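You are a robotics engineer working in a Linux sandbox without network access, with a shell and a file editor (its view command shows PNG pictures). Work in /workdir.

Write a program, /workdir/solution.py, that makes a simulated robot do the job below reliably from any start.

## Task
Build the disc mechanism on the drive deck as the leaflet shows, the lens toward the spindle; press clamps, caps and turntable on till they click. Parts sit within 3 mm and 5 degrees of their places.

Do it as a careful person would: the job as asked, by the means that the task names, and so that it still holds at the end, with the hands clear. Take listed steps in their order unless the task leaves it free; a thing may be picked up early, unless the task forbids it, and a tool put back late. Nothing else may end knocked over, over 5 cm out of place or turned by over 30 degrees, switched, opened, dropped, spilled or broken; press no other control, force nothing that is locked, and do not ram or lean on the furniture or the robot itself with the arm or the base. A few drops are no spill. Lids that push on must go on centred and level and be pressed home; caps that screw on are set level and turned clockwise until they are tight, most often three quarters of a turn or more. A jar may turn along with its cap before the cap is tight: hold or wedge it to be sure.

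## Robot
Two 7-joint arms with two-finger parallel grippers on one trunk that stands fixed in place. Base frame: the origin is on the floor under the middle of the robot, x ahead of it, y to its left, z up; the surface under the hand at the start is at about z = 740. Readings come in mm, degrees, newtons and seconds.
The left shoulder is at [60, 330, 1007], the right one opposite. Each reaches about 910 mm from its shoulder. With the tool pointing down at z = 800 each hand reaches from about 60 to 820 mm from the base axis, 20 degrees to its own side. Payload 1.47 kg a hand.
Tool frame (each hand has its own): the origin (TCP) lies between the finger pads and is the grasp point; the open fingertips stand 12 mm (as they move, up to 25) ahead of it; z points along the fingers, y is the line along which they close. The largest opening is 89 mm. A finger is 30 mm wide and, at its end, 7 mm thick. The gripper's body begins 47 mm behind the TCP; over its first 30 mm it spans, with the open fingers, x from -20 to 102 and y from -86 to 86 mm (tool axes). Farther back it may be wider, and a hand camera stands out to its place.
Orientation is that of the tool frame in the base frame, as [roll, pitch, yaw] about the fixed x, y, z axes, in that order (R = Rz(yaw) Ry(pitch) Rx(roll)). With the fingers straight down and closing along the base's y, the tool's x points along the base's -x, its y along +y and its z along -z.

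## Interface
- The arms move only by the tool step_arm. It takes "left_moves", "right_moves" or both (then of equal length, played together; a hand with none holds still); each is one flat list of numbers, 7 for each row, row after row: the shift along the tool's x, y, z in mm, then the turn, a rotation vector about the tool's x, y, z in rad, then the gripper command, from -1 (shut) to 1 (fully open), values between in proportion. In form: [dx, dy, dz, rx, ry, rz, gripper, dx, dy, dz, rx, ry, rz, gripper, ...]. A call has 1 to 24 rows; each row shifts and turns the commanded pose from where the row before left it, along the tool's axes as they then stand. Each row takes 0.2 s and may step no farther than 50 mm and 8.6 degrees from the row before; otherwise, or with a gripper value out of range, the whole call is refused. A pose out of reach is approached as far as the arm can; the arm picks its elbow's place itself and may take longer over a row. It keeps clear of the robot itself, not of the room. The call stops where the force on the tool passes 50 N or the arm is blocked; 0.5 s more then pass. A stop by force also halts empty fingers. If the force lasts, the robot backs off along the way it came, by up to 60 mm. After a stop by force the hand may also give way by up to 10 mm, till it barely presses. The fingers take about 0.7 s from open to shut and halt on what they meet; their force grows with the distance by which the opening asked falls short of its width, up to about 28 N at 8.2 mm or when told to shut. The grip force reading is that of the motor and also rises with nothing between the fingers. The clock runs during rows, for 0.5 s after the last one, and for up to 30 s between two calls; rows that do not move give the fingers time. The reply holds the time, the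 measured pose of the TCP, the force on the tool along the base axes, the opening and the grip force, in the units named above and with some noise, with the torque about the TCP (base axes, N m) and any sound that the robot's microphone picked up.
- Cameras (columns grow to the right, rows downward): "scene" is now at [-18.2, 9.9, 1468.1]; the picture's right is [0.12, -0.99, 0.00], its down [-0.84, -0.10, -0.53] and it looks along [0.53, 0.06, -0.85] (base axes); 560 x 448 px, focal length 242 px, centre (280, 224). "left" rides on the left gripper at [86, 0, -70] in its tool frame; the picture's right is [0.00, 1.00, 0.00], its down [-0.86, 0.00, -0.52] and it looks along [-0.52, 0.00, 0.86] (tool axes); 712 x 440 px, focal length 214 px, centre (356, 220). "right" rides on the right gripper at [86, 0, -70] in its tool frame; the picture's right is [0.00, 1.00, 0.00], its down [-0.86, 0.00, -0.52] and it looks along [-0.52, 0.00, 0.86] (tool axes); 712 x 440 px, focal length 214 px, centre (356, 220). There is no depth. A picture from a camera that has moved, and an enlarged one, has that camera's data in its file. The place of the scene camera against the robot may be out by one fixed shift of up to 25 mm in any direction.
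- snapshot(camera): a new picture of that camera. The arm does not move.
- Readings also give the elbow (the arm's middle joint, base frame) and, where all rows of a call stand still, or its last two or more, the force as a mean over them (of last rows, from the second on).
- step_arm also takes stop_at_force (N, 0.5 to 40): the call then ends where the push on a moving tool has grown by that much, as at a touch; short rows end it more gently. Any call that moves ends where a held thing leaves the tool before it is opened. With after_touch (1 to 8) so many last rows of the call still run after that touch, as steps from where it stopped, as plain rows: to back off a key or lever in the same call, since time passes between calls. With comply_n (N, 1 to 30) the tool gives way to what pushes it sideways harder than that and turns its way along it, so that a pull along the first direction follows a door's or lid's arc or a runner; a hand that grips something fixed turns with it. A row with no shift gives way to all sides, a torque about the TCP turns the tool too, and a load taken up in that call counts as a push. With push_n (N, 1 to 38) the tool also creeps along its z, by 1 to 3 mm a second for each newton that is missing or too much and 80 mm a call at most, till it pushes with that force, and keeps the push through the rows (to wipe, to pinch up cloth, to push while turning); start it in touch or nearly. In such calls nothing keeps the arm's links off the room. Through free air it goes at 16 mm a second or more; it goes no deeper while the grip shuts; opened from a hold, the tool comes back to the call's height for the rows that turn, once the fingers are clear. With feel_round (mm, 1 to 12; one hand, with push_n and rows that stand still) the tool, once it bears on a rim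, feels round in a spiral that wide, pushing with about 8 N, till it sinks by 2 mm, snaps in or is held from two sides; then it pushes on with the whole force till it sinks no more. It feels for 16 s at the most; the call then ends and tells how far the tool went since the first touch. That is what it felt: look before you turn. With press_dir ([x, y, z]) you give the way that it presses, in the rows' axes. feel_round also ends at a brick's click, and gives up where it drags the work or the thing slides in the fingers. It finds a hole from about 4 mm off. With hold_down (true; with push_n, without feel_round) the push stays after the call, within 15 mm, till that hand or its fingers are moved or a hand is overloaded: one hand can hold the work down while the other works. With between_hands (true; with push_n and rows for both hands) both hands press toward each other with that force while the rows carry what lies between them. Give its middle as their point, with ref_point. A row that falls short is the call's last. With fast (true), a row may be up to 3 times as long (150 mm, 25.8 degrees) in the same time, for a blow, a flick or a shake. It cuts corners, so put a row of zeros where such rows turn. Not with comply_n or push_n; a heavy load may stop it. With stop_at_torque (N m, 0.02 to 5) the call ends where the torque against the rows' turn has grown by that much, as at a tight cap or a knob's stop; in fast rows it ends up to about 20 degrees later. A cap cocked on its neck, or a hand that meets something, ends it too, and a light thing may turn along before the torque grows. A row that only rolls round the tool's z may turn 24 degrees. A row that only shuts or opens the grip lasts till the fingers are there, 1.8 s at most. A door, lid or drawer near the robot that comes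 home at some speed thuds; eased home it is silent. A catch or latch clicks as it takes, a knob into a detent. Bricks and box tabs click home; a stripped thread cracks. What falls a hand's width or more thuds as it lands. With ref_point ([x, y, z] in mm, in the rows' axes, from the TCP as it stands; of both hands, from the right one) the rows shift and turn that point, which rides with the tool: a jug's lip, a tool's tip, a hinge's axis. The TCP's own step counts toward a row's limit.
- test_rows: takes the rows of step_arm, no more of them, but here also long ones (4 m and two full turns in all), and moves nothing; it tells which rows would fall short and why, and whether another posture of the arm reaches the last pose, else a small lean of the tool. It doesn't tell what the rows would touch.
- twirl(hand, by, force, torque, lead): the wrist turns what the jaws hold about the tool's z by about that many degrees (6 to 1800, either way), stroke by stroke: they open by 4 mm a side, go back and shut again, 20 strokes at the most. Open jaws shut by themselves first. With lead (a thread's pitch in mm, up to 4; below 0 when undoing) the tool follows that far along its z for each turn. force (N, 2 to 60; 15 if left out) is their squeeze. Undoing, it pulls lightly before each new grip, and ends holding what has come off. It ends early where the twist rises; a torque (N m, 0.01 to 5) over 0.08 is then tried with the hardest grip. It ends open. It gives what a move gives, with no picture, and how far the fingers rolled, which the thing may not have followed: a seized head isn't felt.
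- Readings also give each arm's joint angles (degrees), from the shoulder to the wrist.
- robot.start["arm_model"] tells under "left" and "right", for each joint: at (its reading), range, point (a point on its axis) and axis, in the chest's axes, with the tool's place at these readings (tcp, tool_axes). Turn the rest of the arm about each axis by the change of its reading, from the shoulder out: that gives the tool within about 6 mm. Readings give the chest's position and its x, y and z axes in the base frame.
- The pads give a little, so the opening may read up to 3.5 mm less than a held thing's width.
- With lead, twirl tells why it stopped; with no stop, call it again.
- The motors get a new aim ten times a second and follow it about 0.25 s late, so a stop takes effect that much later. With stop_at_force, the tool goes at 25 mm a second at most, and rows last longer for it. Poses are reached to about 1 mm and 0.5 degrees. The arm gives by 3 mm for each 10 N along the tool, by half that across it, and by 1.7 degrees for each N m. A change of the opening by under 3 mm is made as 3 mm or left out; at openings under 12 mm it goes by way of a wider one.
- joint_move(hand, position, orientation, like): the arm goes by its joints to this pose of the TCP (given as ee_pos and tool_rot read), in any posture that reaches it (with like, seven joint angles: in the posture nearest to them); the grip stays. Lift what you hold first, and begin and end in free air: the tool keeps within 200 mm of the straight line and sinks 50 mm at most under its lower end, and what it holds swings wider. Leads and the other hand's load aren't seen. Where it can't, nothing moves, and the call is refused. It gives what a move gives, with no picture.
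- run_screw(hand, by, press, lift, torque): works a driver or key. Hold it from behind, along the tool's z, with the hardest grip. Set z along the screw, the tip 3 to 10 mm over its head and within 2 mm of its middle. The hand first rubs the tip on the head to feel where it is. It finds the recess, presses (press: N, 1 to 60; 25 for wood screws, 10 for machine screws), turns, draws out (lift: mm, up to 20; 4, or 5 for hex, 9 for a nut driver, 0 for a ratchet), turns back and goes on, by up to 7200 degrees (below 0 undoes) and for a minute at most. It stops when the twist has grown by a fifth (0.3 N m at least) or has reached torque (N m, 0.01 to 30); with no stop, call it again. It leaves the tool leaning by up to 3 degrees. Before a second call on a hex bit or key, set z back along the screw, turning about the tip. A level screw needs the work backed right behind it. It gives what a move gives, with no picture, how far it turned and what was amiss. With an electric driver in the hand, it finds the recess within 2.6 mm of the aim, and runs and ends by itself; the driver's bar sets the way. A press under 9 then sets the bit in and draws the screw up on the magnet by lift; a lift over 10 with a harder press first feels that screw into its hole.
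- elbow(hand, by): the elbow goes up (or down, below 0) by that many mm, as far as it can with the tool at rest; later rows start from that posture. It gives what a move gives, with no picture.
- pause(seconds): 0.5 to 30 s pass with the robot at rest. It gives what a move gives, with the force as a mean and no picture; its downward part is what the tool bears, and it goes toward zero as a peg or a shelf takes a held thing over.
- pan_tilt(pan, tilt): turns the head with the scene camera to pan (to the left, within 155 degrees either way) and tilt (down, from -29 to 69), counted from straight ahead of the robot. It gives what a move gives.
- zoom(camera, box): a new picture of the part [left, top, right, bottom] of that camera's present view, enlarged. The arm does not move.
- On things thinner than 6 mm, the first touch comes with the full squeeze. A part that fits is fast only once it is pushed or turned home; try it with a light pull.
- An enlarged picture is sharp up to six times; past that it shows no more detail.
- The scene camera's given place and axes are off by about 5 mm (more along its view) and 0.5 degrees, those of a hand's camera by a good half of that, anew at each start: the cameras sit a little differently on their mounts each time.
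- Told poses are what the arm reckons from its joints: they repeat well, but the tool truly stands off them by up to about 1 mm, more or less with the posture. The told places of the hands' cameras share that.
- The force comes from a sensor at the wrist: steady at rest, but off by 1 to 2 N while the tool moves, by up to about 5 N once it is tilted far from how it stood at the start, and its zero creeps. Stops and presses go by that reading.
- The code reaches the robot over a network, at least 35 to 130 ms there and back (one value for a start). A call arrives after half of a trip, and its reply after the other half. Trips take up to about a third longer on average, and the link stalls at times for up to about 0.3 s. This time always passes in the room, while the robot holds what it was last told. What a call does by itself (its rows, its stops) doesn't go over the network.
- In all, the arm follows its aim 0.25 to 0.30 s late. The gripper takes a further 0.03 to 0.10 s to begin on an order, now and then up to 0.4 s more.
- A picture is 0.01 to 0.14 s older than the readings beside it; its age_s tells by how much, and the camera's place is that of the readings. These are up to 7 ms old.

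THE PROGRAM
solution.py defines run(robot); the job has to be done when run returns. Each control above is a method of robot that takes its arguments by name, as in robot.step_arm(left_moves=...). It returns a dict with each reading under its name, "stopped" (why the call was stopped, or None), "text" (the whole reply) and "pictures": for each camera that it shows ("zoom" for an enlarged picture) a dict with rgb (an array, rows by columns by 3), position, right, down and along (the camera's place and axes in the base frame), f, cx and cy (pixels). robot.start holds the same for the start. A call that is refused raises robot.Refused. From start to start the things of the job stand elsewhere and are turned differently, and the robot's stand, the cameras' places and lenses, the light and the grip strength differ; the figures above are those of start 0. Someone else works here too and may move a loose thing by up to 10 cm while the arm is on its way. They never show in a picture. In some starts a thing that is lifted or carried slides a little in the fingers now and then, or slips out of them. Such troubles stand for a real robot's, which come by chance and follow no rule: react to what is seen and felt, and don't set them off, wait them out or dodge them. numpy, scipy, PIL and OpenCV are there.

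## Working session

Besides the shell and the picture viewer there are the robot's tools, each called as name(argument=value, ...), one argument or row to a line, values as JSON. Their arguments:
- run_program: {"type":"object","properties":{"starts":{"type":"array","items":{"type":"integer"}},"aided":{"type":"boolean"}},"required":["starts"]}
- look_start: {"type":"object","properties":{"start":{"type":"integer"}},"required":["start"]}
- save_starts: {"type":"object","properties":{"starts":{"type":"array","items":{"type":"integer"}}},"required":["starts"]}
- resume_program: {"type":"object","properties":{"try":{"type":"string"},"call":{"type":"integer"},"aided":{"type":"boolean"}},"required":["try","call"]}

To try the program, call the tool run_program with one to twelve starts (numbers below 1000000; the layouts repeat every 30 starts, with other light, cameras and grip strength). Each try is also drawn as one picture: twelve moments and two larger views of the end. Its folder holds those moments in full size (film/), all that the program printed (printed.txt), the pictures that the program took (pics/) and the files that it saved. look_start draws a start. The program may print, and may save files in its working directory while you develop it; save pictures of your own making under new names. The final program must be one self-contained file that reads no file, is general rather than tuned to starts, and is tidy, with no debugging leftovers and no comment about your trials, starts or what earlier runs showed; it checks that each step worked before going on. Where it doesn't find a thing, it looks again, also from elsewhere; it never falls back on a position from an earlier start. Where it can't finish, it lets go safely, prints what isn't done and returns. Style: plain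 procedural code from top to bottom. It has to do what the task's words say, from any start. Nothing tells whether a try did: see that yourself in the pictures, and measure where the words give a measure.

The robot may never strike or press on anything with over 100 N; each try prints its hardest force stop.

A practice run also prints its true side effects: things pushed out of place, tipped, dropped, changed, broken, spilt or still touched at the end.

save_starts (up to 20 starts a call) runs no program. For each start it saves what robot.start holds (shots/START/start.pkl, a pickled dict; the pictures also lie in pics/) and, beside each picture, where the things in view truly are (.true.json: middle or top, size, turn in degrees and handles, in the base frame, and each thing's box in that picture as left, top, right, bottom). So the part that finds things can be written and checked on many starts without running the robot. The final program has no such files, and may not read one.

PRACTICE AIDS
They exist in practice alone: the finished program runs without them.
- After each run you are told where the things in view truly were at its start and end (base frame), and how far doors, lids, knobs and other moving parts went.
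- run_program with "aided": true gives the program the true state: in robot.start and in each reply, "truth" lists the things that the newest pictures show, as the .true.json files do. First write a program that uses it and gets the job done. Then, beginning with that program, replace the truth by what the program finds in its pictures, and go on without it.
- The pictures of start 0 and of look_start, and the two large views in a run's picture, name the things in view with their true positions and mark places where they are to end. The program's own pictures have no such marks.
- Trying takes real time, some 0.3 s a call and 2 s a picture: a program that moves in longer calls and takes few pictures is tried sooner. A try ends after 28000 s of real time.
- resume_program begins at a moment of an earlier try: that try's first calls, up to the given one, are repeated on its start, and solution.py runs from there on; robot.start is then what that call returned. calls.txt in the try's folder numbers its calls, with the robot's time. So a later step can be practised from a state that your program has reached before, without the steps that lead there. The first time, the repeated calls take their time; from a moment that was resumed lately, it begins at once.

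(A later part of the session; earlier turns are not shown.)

View /workdir/v/a.png

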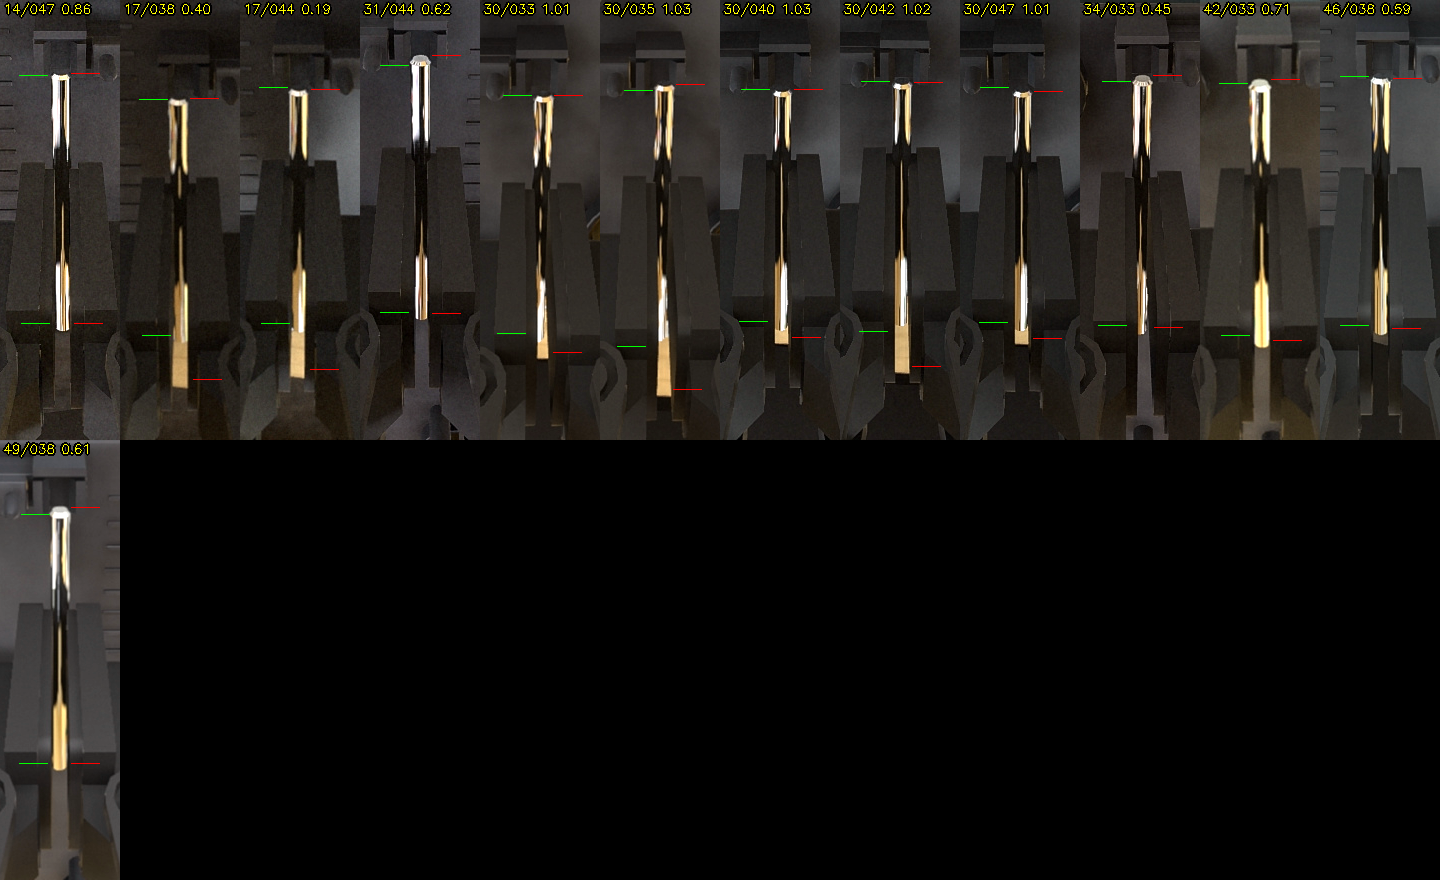

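```bash
cd /workdir && sed -n '700,724p' runs/025_start49/calls.txt | cut -c1-330; grep -h 'lowered' runs/02[45]_*/log.txt | python3 -c "
import sys,re,numpy as np
A=np.array([[float(x) for x in re.findall(r'-?\d+\.\d+',l)[:3]] for l in sys.stdin])
r=np.hypot(A[:,0],A[:,1]); print(len(A),np.percentile(r,[50,75,90,97,100]).round(2), A[:,:2].mean(0)); print(A[A[:,2]>2.5].round(1).tolist())"; grep -h 'went since' runs/02[45]_*/log.txt | cut -d' ' -f6- | cut -c1-170
```

```text
700 837.3 s joint_move
701 838.8 s step_arm
702 839.9 s pause
703 839.9 s zoom
704 840.2 s zoom
705 840.4 s zoom
706 841.5 s step_arm
707 842.3 s step_arm
708 843.1 s step_arm
709 844.0 s step_arm
710 845.4 s step_arm
711 862.6 s step_arm
712 863.5 s step_arm
713 864.7 s step_arm
714 865.8 s pause
715 865.8 s zoom
716 866.2 s zoom
717 866.3 s zoom
718 867.6 s step_arm
719 868.4 s step_arm
720 869.2 s step_arm
721 870.0 s step_arm
722 872.1 s step_arm
723 873.9 s joint_move
724 876.1 s step_arm
309 [0.38 0.58 0.81 1.17 1.74] [0.16514563 0.0231068 ]
[[-0.2, 0.2, 3.3], [-0.4, 0.0, 4.2], [-0.1, 0.1, 4.1], [1.3, -1.2, 9.2], [0.1, -0.1, 3.7], [0.2, 0.1, 4.2], [0.4, -0.4, 3.7], [0.6, 0.2, 23.9], [0.2, -0.7, 3.5], [0.1, -0.3, 3.5], [0.2, 0.0, 3.8], [0.3, 0.4, 4.3], [-0.8, 0.4, 4.0], [-1.1, 0.4, 3.0], [0.4, -0.1, 3.4], [-0.3, 0.4, 3.5], [0.2, 0.2, 3.1], [-0.3, -0.6, 22.8], [0.7, 1.4, 9.2], [-0.3, 0.1, 4.9], [0.8, -0.9, 9.2], [0.1, -0.2, 3.7], [0.3, 0.1, 5.6], [-0.1, 0.4, 4.9], [0.2, 0.2, 3.4], [0.2, 0.0, 3.0], [0.4, -0.6, 4.0], [0.0, 0.9, 6.3], [0.1, -0.1, 8.4], [-0.0, 0.4, 3.4], [-0.0, 0.2, 3.7], [0.2, 0.3, 4.5], [0.2, -1.3, 9.1], [-0.1, -0.1, 3.4]]
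step_arm stopped in row 5 (right hand): it sank and bears again, or is held from two sides the right tool went since the first touch: [-1.2, -1.1, 0.1]
step_arm stopped in row 5 (right hand): it sank and bears again, or is held from two sides the right tool went since the first touch: [-0.9, -1.1, 0.1]
step_arm stopped in row 5 (left hand): it sank and bears again, or is held from two sides the left tool went since the first touch: [-1.0, 0.3, 0.2]
step_arm stopped in row 5 (left hand): it sank and bears again, or is held from two sides the left tool went since the first touch: [-1.2, 2.7, -8.0]
step_arm stopped in row 5 (left hand): it sank and bears again, or is held from two sides the left tool went since the first touch: [-0.9, 0.0, -4.1]
step_arm None the right tool went since the first touch: [-0.6, 0.2, -4.4]
step_arm stopped in row 5 (right hand): it sank and bears again, or is held from two sides the right tool went since the first touch: [-0.8, -1.0, -0.1]
step_arm stopped in row 5 (left hand): it sank and bears again, or is held from two sides the left tool went since the first touch: [-1.0, -0.8, -22.8]
step_arm None the left tool went since the first touch: [-2.8, 3.5, -0.1]
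step_arm stopped in row 5 (right hand): it sank and bears again, or is held from two sides the right tool went since the first touch: [-0.9, -1.0, -0.5]
step_arm None the right tool went since the first touch: [-0.7, -0.5, 0.1]
step_arm stopped in row 5 (left hand): it sank and bears again, or is held from two sides the left tool went since the first touch: [-0.4, 0.1, 0.1]
step_arm stopped in row 5 (left hand): it sank and bears again, or is held from two sides the left tool went since the first touch: [0.7, -0.3, 0.0]
step_arm stopped in row 5 (left hand): it sank and bears again, or is held from two sides the left tool went since the first touch: [0.2, 0.5, 0.0]
step_arm stopped in row 5 (right hand): it sank and bears again, or is held from two sides the right tool went since the first touch: [0.3, 0.0, -4.4]
step_arm stopped in row 5 (left hand): it sank and bears again, or is held from two sides the left tool went since the first touch: [-1.7, 0.3, 0.1]
step_arm stopped in row 5 (left hand): it sank and bears again, or is held from two sides the left tool went since the first touch: [-0.8, 0.5, 0.2]
step_arm None the right tool went since the first touch: [-0.7, 0.1, -0.3]
step_arm stopped in row 5 (right hand): it sank and bears again, or is held from two sides the right tool went since the first touch: [-1.0, -0.7, -0.2]
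step_arm stopped in row 5 (left hand): it sank and bears again, or is held from two sides the left tool went since the first touch: [1.8, 0.9, -22.7]
step_arm None the right tool went since the first touch: [4.6, 0.1, 0.5]
step_arm stopped in row 5 (left hand): it sank and bears again, or is held from two sides the left tool went since the first touch: [-1.2, -0.1, -0.2]
step_arm stopped in row 5 (left hand): it sank and bears again, or is held from two sides the left tool went since the first touch: [-1.3, 2.0, -8.0]
step_arm None the left tool went since the first touch: [-0.4, 0.7, -4.4]
step_arm stopped in row 5 (left hand): it sank and bears again, or is held from two sides the left tool went since the first touch: [-1.9, 1.8, -5.9]
step_arm stopped in row 5 (left hand): it sank and bears again, or is held from two sides the left tool went since the first touch: [-1.3, -0.6, 0.2]
step_arm stopped in row 5 (left hand): it sank and bears again, or is held from two sides the left tool went since the first touch: [-1.2, 0.5, 0.1]
step_arm stopped in row 5 (right hand): it sank and bears again, or is held from two sides the right tool went since the first touch: [-0.6, -1.3, 0.1]
step_arm None the left tool went since the first touch: [0.7, -0.2, -0.5]
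step_arm stopped in row 5 (left hand): it sank and bears again, or is held from two sides the left tool went since the first touch: [-0.2, 1.4, -4.1]
step_arm stopped in row 5 (right hand): it sank and bears again, or is held from two sides the right tool went since the first touch: [-2.0, -1.5, -5.9]
step_arm stopped in row 5 (left hand): it sank and bears again, or is held from two sides the left tool went since the first touch: [-2.4, 3.1, 1.1]
step_arm stopped in row 5 (right hand): it sank and bears again, or is held from two sides the right tool went since the first touch: [-0.9, 0.1, -3.8]
step_arm stopped in row 5 (right hand): the held thing left the tool the right tool went since the first touch: [0.1, -1.3, 3.0]
step_arm stopped in row 5 (left hand): it sank and bears again, or is held from two sides the left tool went since the first touch: [-1.8, 0.6, -0.1]
step_arm None the left tool went since the first touch: [0.4, 0.5, -0.2]
step_arm stopped in row 5 (left hand): it sank and bears again, or is held from two sides the left tool went since the first touch: [-1.1, -0.5, -3.5]
```

```bash
cd /workdir && ls && wc -l src/*.py
```

```text
build.py
crop.py
devutil.py
exstat.py
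inhand.py
lint.py
mont.py
o1.txt
o2.txt
pics
plotlay.py
resume.py
runs
shots
solution.py
src
start0
step.py
sub.py
summ.py
t10.py
t11.py
t12.py
t13.py
t14.py
t15.py
t16.py
t17.py
t18.py
t19.py
t2.py
t20.py
t21.py
t22.py
t23.py
t24.py
t25.py
t3.py
t4.py
t5.py
t6.py
t7.py
t8.py
t9.py
t_bundle.py
t_ortho.py
truth.py
v
x1.py
x2.py
x_feel.py
x_rail.py
x_resume.py
    80 src/a_head.py
   104 src/b_shape.py
   133 src/c_models.py
   154 src/d_fit.py
    38 src/devtail.py
   298 src/e_move.py
    50 src/explib.py
   255 src/f_look.py
   296 src/g_find.py
   211 src/h_plan.py
   329 src/i_handle.py
    96 src/z_run.py
  2044 total
```

```bash
cd /workdir && cat src/a_head.py src/b_shape.py src/c_models.py
```

```text
"""Build the disc mechanism on the drive deck, in the order of the leaflet.

Every thing is known by a model of boxes and cones, whose edges are fitted to the pictures of the
hand cameras. Each part is found, taken, looked at in the fingers, set in by feel and checked.
Lengths are in mm and angles in degrees; a pose is a 4 x 4 matrix, in the base frame unless told.
"""
from functools import lru_cache
from itertools import product
from types import SimpleNamespace

import cv2
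import numpy as np
from scipy import ndimage
from scipy.optimize import least_squares
from scipy.spatial.transform import Rotation

X, Y, Z = np.eye(3)
TABLE_Z, MAT_Z = 740.0, 748.0

cell = SimpleNamespace()  # what is known of the robot and the things; filled in by run


# ---------------------------------------------------------------- poses

def unit(v):
    return v / np.maximum(np.linalg.norm(v, axis=-1, keepdims=True), 1e-9)


def pose(position=(0, 0, 0), axes=np.eye(3)):
    result = np.eye(4)
    result[:3, :3], result[:3, 3] = axes, position
    return result


def shift(x=0.0, y=0.0, z=0.0):
    return pose((x, y, z))


def turn(axis, degrees):
    return pose(axes=Rotation.from_rotvec(unit(np.asarray(axis, float)) * np.radians(degrees)).as_matrix())


def inverse(frame):
    return pose(-frame[:3, :3].T @ frame[:3, 3], frame[:3, :3].T)


def place(frame, points):
    return np.asarray(points, float) @ frame[:3, :3].T + frame[:3, 3]


def angle(a, b):
    return np.degrees(np.arccos(np.clip(unit(a) @ unit(b), -1, 1)))


def heading(frame):
    return np.degrees(np.arctan2(frame[1, 0], frame[0, 0]))


def rotation_vector(axes):
    return cv2.Rodrigues(np.ascontiguousarray(axes))[0].ravel()


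def nudged(frame, step):
    """The pose shifted by step[:3] and turned about its own origin by step[3:] (rad)."""
    return pose(frame[:3, 3] + step[:3], cv2.Rodrigues(np.array(step[3:], float))[0] @ frame[:3, :3])


def offset(frame, reference):
    """The step that takes the reference to the pose."""
    return np.r_[frame[:3, 3] - reference[:3, 3], rotation_vector(frame[:3, :3] @ reference[:3, :3].T)]


def aligning(a, b):
    """The smallest turn that takes direction a to direction b."""
    axis = np.cross(a, b)
    if np.linalg.norm(axis) < 1e-9:
        axis = np.cross(a, X if abs(a[0]) < 0.9 else Y)
    return turn(axis, angle(a, b))


# ---------------------------------------------------------------- shapes

PAINTS = {  # ranges of log(red / green), log(green / blue) and log brightness, all against the mat's grey
    'black': ((-0.3, 0.12), (-0.35, 0.15), (-4, -0.6)), 'white': ((-0.03, 0.04), (-0.05, 0.05), (0.08, 1)),
    'blue': ((-0.8, -0.2), (-0.8, -0.25), (-1, 1)), 'green': ((-0.9, -0.25), (0.12, 0.55), (-1.3, 1)),
    'red': ((0.55, 1.6), (-0.06, 0.2), (-0.9, 1)), 'orange': ((0.32, 0.7), (0.26, 1.3), (-0.7, 1)),
    'gold': ((0.08, 0.34), (0.45, 1.5), (-0.9, 1)), 'cream': ((0.02, 0.1), (0.11, 0.25), (-0.1, 1)),
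    'steel': ((-0.05, 0.1), (-0.07, 0.14), (-0.7, 1))}


def box(x0, x1, y0, y1, z0, z1, paint=None):
    return [SimpleNamespace(round=False, low=np.minimum([x0, y0, z0], [x1, y1, z1]).astype(float),
                            high=np.maximum([x0, y0, z0], [x1, y1, z1]).astype(float), paint=paint)]


def lathe(profile, paint=None, at=(0, 0)):
    """Cones about an upright axis, from a rising list of (radius, height)."""
    return [SimpleNamespace(round=True, at=np.array(at, float), r0=r0, z0=z0, r1=r1, z1=z1, paint=paint,
                            low=np.r_[np.subtract(at, max(r0, r1)), z0], high=np.r_[np.add(at, max(r0, r1)), z1])
            for (r0, z0), (r1, z1) in zip(profile, profile[1:]) if z1 > z0]


def circle(centre, radius, spacing):
    """Points and tangents round a level circle."""
    count = max(8, int(2 * np.pi * radius / spacing))
    a = (np.arange(count) + 0.5) * 2 * np.pi / count
    ring = np.c_[np.cos(a), np.sin(a), np.zeros(count)]
    return np.c_[centre + radius * ring, np.cross(Z, ring)]


def line(a, b, spacing):
    """Points and tangents along a straight edge."""
    count = int(round(np.linalg.norm(b - a) / spacing))
    along = (np.arange(count)[:, None] + 0.5) / max(count, 1)
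    return np.c_[a + along * (b - a), np.tile(unit(b - a), (count, 1))]


def edge_list(solids, marks, spacing):
    """The solids' sharp edges, and the level circles (x, y, z, radius) marked on them."""
    edges, circles = [], set(marks)
    for s in solids:
        if s.round:
            circles |= {(*s.at, s.z0, s.r0), (*s.at, s.z1, s.r1)}
            continue
        for axis in range(3):
            for corner in ((0, 0), (0, 1), (1, 0), (1, 1)):
                a = np.where(np.insert(corner, axis, 0), s.high, s.low)
                b = np.where(np.insert(corner, axis, 1), s.high, s.low)
                edges.append(line(a, b, spacing))
    return edges + [circle(np.array(c[:3]), c[3], spacing) for c in sorted(circles)]


def shape(solids, marks=(), spacing=1.5):
    """A model: its solids, and points on its edges."""
    boxes, cones = [s for s in solids if not s.round], [s for s in solids if s.round]
    edges = np.vstack(edge_list(solids, marks, spacing))
    low, high = edges[:, :3].min(0), edges[:, :3].max(0)
    hoops = [circle(np.array([*s.at, z]), s.r0, 3) for s in cones for z in np.arange(s.z0 + 3, s.z1 - 1, 3)]
    return SimpleNamespace(
        solids=solids, marks=marks, spacing=spacing, edges=edges, points=np.vstack([edges, *hoops])[:, :3],
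        low=low, high=high, middle=(low + high) / 2, radius=np.linalg.norm(edges[:, :3] - (low + high) / 2, axis=1).max(),
        bounds=np.array([[s.low, s.high] for s in boxes + cones]),
        boxes=np.array([[s.low, s.high] for s in boxes]).reshape(-1, 2, 3),
        cones=np.array([[*s.at, s.r0, s.z0, s.r1, s.z1] for s in cones]).reshape(-1, 6),
        paints=np.array([list(PAINTS).index(s.paint) if s.paint else -1 for s in boxes + cones]))


def cast(model, eye, rays, inset=0.06):
    """How far along each ray from the eye each solid is met, in ray lengths; inf for a miss."""
    rays = np.where(np.abs(rays) < 1e-9, 1e-9, rays)[:, None, :]
    a = (model.boxes[:, 0] + inset - eye) / rays
    b = (model.boxes[:, 1] - inset - eye) / rays
    enter, leave = np.minimum(a, b).max(2), np.maximum(a, b).min(2)
    cones = model.cones
    to_axis, flat = cones[:, :2] - eye[:2], rays[:, 0, :2]
    square = (flat ** 2).sum(1)[:, None]
    nearest = flat @ to_axis.T / square
    radius = np.minimum(cones[:, 2], cones[:, 4]) - inset
    spread = nearest ** 2 - ((to_axis ** 2).sum(1) - radius ** 2) / square
    half = np.where(spread > 0, np.sqrt(np.abs(spread)), -1e6)
    a = (cones[:, 3] + inset - eye[2]) / rays[..., 2]
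    b = (cones[:, 5] - inset - eye[2]) / rays[..., 2]
    enter = np.hstack([enter, np.maximum(nearest - half, np.minimum(a, b))])
    leave = np.hstack([leave, np.minimum(nearest + half, np.maximum(a, b))])
    return np.where((enter < leave) & (leave > 0), enter, np.inf)


def outline(model, eye):
    """Points and tangents on the sides of the model's cones where the eye sees them end."""
    found = [np.zeros((0, 6))]
    for x, y, r0, z0, r1, z1 in model.cones:
        cosine = (r0 + (r1 - r0) / (z1 - z0) * (eye[2] - z0)) / max(np.hypot(eye[0] - x, eye[1] - y), 1e-6)
        if abs(cosine) < 1 and z1 - z0 > model.spacing:
            for a in np.arctan2(eye[1] - y, eye[0] - x) + np.arccos(cosine) * np.array([-1, 1]):
                found.append(line(np.array([x + r0 * np.cos(a), y + r0 * np.sin(a), z0]),
                                  np.array([x + r1 * np.cos(a), y + r1 * np.sin(a), z1]), model.spacing))
    return np.vstack(found)


def visible_edges(model, eye):
    edges = np.vstack([model.edges, outline(model, eye)])
    return edges[cast(model, eye, edges[:, :3] - eye).min(1) > 1]


# ---------------------------------------------------------------- the things of the job

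PINS = {'cream gear': (-72.0, 6.8, 58), 'orange gear': (-68.5, -37.7, 52),
        'white gear': (62.0, 38.0, 58), 'blue gear': (-38.0, 30.8, 52)}
SPINDLE_RING, MOTOR_RINGS = (2.0, -10.0), ((-88.0, -45.0), (86.8, 38.0))
SADDLES_X, RAILS_Y = (30.0, 98.0), (10.0, -30.0)
RAIL_WIDTH, RAIL_LENGTH = 4, 75
RAIL_ENDS = np.outer((-37, 37), Z)  # where its bright side ends


def deck_shape():
    solids = box(-111.7, 111.7, -71.7, 71.7, 0, 8) + box(-105.6, 105.6, -65.7, 65.7, 17.5, 19.9)
    marks = []
    for at in ((98, -58), (0, -58), (0, 58), (-98, 58)):
        solids += lathe([(2.7, 20), (2.7, 20.7)], at=at)
    for x, y, top in PINS.values():
        solids += lathe([(4, 20), (4, 35.1), (2, 35.1), (2, top - 3.8), (0.8, top)], at=(x, y))
    for at in (SPINDLE_RING, *MOTOR_RINGS):
        solids += lathe([(14.8, 20), (14.8, 25.9)], at=at)
        marks.append((*at, 25.9, 13.5))
    for x, outward in zip(SADDLES_X, (-1, 1)):
        solids += box(x - 3.9, x + 3.9, -35.9, 15.9, 20, 29.7) + box(x - 3.9, x + 3.9, -22.9, 2.9, 29.7, 34)
        for y in (0, -20):
            solids += lathe([(1.8, 34), (1.8, 39.4), (0.7, 42)], at=(x, y))
        for y in RAILS_Y:
            solids += box(x - 4, x + 4, y + 3.6, y + 5.5, 29.7, 33.9) + box(x - 4, x + 4, y - 3.6, y - 5.5, 29.7, 33.9)
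            solids += box(x + 5.2 * outward, x + 7 * outward, y - 5.6, y + 5.6, 29.7, 33.9)
    return shape(solids, marks, 2.0)


def sides(x, y, z, width):
    """The ends of a level rectangle's sides, each with the width of the line that it makes in a picture."""
    corners = [(x, y, z), (-x, y, z), (-x, -y, z), (x, -y, z)]
    return [(corners[index - 1], corner, width) for index, corner in enumerate(corners)]


def gear_shape(radius, paint):
    solids = lathe([(radius - 0.8, 0), (radius - 0.8, 4), (6.45, 4), (6.45, 14.8)], paint)
    return shape(solids, [(0, 0, 14.8, 2.15), (0, 0, 4, radius + 0.7), (0, 0, 4.85, radius - 3.45)], 1.2)


MOTOR_BODY = [(11, 0), (12, 0.9), (12, 12.9), (11, 14)]
SHAPES = {
    'gear motor': shape(lathe(MOTOR_BODY, 'gold') + lathe([(5, 15.5), (5, 22)], 'steel'), (), 1.2),
    'spindle motor': shape(lathe(MOTOR_BODY, 'steel') + lathe([(3.4, 14), (3.4, 15.3)], 'gold')
                           + lathe([(1.5, 15.3), (1.5, 22.4), (0.6, 25)], 'steel'), (), 1.2),
    'rail': shape(lathe([(2, -37.5), (2, 37.5)]), (), 1.2),
    'clamp': shape(box(-4.5, 4.5, -25, 25, 0, 4, 'green') + box(-4.45, 4.45, -6, 6, 4, 13.6, 'green'),
                   [(0, y, z, 2.3) for y in (-10, 10) for z in (0, 4)], 1.2),
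    'pickup': shape(box(-13.6, 13.6, -14.9, 14.9, 0, 18, 'steel') + box(-10, 10, -25.8, 25.8, 8.2, 11.9, 'steel')
                    + box(4, 13, -11, 11, 18, 18.7, 'orange')
                    + lathe([(5.45, 18), (5.45, 18.5)], 'black', (-5, 0))
                    + lathe([(3.4, 18.5), (3.4, 19.3)], 'blue', (-5, 0)), (), 1.5),
    'cream gear': gear_shape(28, 'cream'),
    'orange gear': gear_shape(16, 'orange'),
    'white gear': gear_shape(20, 'white'),
    'blue gear': gear_shape(13, 'blue'),
    'cap': shape(lathe([(6.5, 0), (6.5, 10.8), (5.5, 11.95)], 'red'), [(0, 0, 8.2, 6.5), (0, 0, 0, 2.2)], 0.9),
    'turntable': shape(lathe([(14, 0), (14, 2.35), (7, 2.35), (7, 10.2)], 'black')
                       + lathe([(7.2, 10.2), (7.2, 11.8), (5.5, 13.85)], 'gold'), (), 1.2),
}
MARK = {'gear motor': 'gold', 'clamp': 'green', 'pickup': 'orange', 'cream gear': 'cream', 'orange gear': 'orange',
        'blue gear': 'blue', 'cap': 'red', 'turntable': 'black'}
LEAST_SCORE = {'cap': 3, 'clamp': 3.5, 'blue gear': 5, 'cream gear': 4.5, 'turntable': 5, 'orange gear': 5.5,
               'gear motor': 4.5, 'pickup': 4.5, 'white gear': 4.5, 'spindle motor': 3.3, 'rail': 2.8}  # plainest first
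UPRIGHT, UPSIDE_DOWN, ALL_ROUND = (np.eye(4), [0]), (turn(X, 180), [0]), range(0, 360, 15)
LIES = {kind: [UPRIGHT] for kind in SHAPES} | {  # attitudes, each with the yaws that differ
    'rail': [(turn(Y, 90), range(0, 180, 3))], 'clamp': [(turn(Y, 90), range(0, 360, 8))],
    'pickup': [(np.eye(4), range(0, 360, 8))], 'cap': [UPRIGHT, UPSIDE_DOWN]}
RARELY_LIES = {
    'gear motor': [(turn(Y, 90), ALL_ROUND), (turn(Y, 128), ALL_ROUND), UPSIDE_DOWN],
    'spindle motor': [(turn(Y, 90), ALL_ROUND), (turn(Y, 134), ALL_ROUND)],
    'rail': [(turn(Y, 90 - slope), range(0, 360, 3)) for slope in (7, 12)],
    'clamp': [(turn(Y, degrees), range(0, 180, 8)) for degrees in (0, 180)],
    'pickup': [(turn(Y, degrees), range(0, 360, 10)) for degrees in (90, 180, 270)],
    'cream gear': [UPSIDE_DOWN, (turn(Y, 154), ALL_ROUND)], 'white gear': [UPSIDE_DOWN, (turn(Y, 143), ALL_ROUND)],
    'orange gear': [UPSIDE_DOWN, (turn(Y, 134), ALL_ROUND)], 'blue gear': [UPSIDE_DOWN, (turn(Y, 124), ALL_ROUND)],
    'cap': [(turn(Y, 90), ALL_ROUND)], 'turntable': [UPSIDE_DOWN, (turn(Y, 123), ALL_ROUND)]}
HOLDS = {  # upright grips, the best first: the width, the fingertips' height over the part's origin, and the yaws
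    'gear motor': [(24, 7.5, ALL_ROUND), (24, 10, ALL_ROUND)], 'spindle motor': [(24, 7.5, ALL_ROUND), (24, 10, ALL_ROUND)],
    'rail': [(RAIL_WIDTH, -5, (0, 180)), (RAIL_WIDTH, -3.2, (0, 180)), (RAIL_LENGTH, -1.7, (90, 270)),
             (RAIL_WIDTH, -1.5, (0, 180))],
    'clamp': [(9, 5.5, (90, 270)), (9, 9.5, (90, 270))],
    'pickup': [(30, 13, (0, 180)), (28, 9.5, (90, 270))], 'cap': [(13, 2.5, ALL_ROUND), (13, 8.6, ALL_ROUND)],
    'turntable': [(14, 4, ALL_ROUND), (14, 8.8, ALL_ROUND)]} | {gear: [(13, 6, ALL_ROUND), (13, 9.5, ALL_ROUND)] for gear in PINS}
STEPS = (  # the leaflet's order: the kind, its seat on the deck, and how far over its seat it first meets the deck
    [('gear motor', shift(*ring, 20), 6) for ring in MOTOR_RINGS] + [('spindle motor', shift(*SPINDLE_RING, 20), 6)]
    + [('rail', shift(64, y, 32.3) @ turn(Y, 90), 4) for y in RAILS_Y]
    + [('clamp', shift(x, -10, 34), 8) for x in SADDLES_X] + [('pickup', shift(64, -10, 26), 8)]
    + [(gear, shift(x, y, 35.4), top - 35.4) for gear, (x, y, top) in PINS.items()]
    + [('cap', shift(*PINS[gear][:2], 51), 7) for gear in ('cream gear', 'white gear')]
    + [('turntable', shift(*SPINDLE_RING, 36), 9)])
CLICKS = ('clamp', 'cap', 'turntable')
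DECK = deck_shape()
DECK_TOP = shape(box(-105.6, 105.6, -65.7, 65.7, 0, 20), (), 50)  # counts as ground, which fingertips may touch
DECK_BODY = shape(box(-112, 112, -72, 72, 0, 8) + box(-106, 106, -66, 66, 8, 17) + DECK.solids[2:], (), 50)
DECK_BLOCK = shape(box(-113, 113, -73, 73, 0, 21), (), 50)
DECK_LEVELS = (20, 26, 32, 39, 45, 51, 58)  # heights at which a stray part may lie on the deck
MAT = shape(box(-160, 160, -380, 380, -40, 0), (), 8)
MAT_TOP = shape(box(-160, 160, -380, 380, -0.2, 0), (), 8)
MAT_BLOCK = shape(box(-161, 161, -381, 381, -40, 0), (), 50)
MAT_BORDERS = sides(160, 380, 0, 5) + sides(160, 380, -8, 5) + [((-203, -700, -8), (-203, 700, -8), 12)]  # and the table's
DECK_BORDERS = sides(105.6, 65.7, 19, 4) + sides(111, 71, 4, 3)
STANDS = shape([s for x in (30.5, 71.5) for y in (-182, -238) for s in box(x - 7, x + 7, y - 3, y + 3, 0, 13)])
LEAFLET = shape(box(0, 3, -210, 210, 0, 297), (), 8)
LEAFLET_BLOCK = shape(box(0, 130, -215, 215, 0, 297), (), 50)  # with the props behind it
LEAFLET_LEAN = 30
SURROUNDINGS = shape(  # in the mat's frame: the rack on the left, the wall, and the cloth and bench on the right
    box(-830, 90, 620, 1000, 578, 624) + box(-830, 90, 620, 1000, -748, 330) + box(40, 90, 620, 670, 330, 1050)
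    + box(-830, -780, 620, 670, 330, 1050) + box(520, 700, -1000, 1000, -748, 1050)
    + box(70, 300, -680, -475, -8, 45) + box(25, 70, -680, -540, -8, 45) + box(-200, 500, -1300, -680, -8, 230), (), 40)


def tip_ahead(gap):
    """How far the fingertips stand ahead of the TCP at this opening."""
    return 24.75 - 53 + np.sqrt(53 ** 2 - ((gap - 19) / 2) ** 2)


def finger_solids(gap):
    tip, solids = tip_ahead(gap), []
    for side in (-1, 1):
        inner = side * gap / 2
        solids += box(-15, 15, inner, inner + side * 7, tip - 40, tip)
        solids += box(-8, 8, inner + side * 7, inner + side * 12.5, tip - 40, tip - 7)
        solids += box(-14, 14, inner + side * 3, inner + side * 24, -50, tip - 36)
        solids += box(-7, 7, inner + side * 24, side * (0.35 * gap + 55), -75, tip - 52)
    return solids


HAND_BODY = (box(-27, 27, -53, 53, -100, -46) + box(-38, 38, -56, 53, -250, -100) + box(-58, -27, -17, 17, -123, -79))
HAND_CAMERA = box(74, 100, -16, 16, -100, -63) + box(100, 111, -16, 16, -95, -72) + box(30, 80, -7, 7, -128, -88)
```

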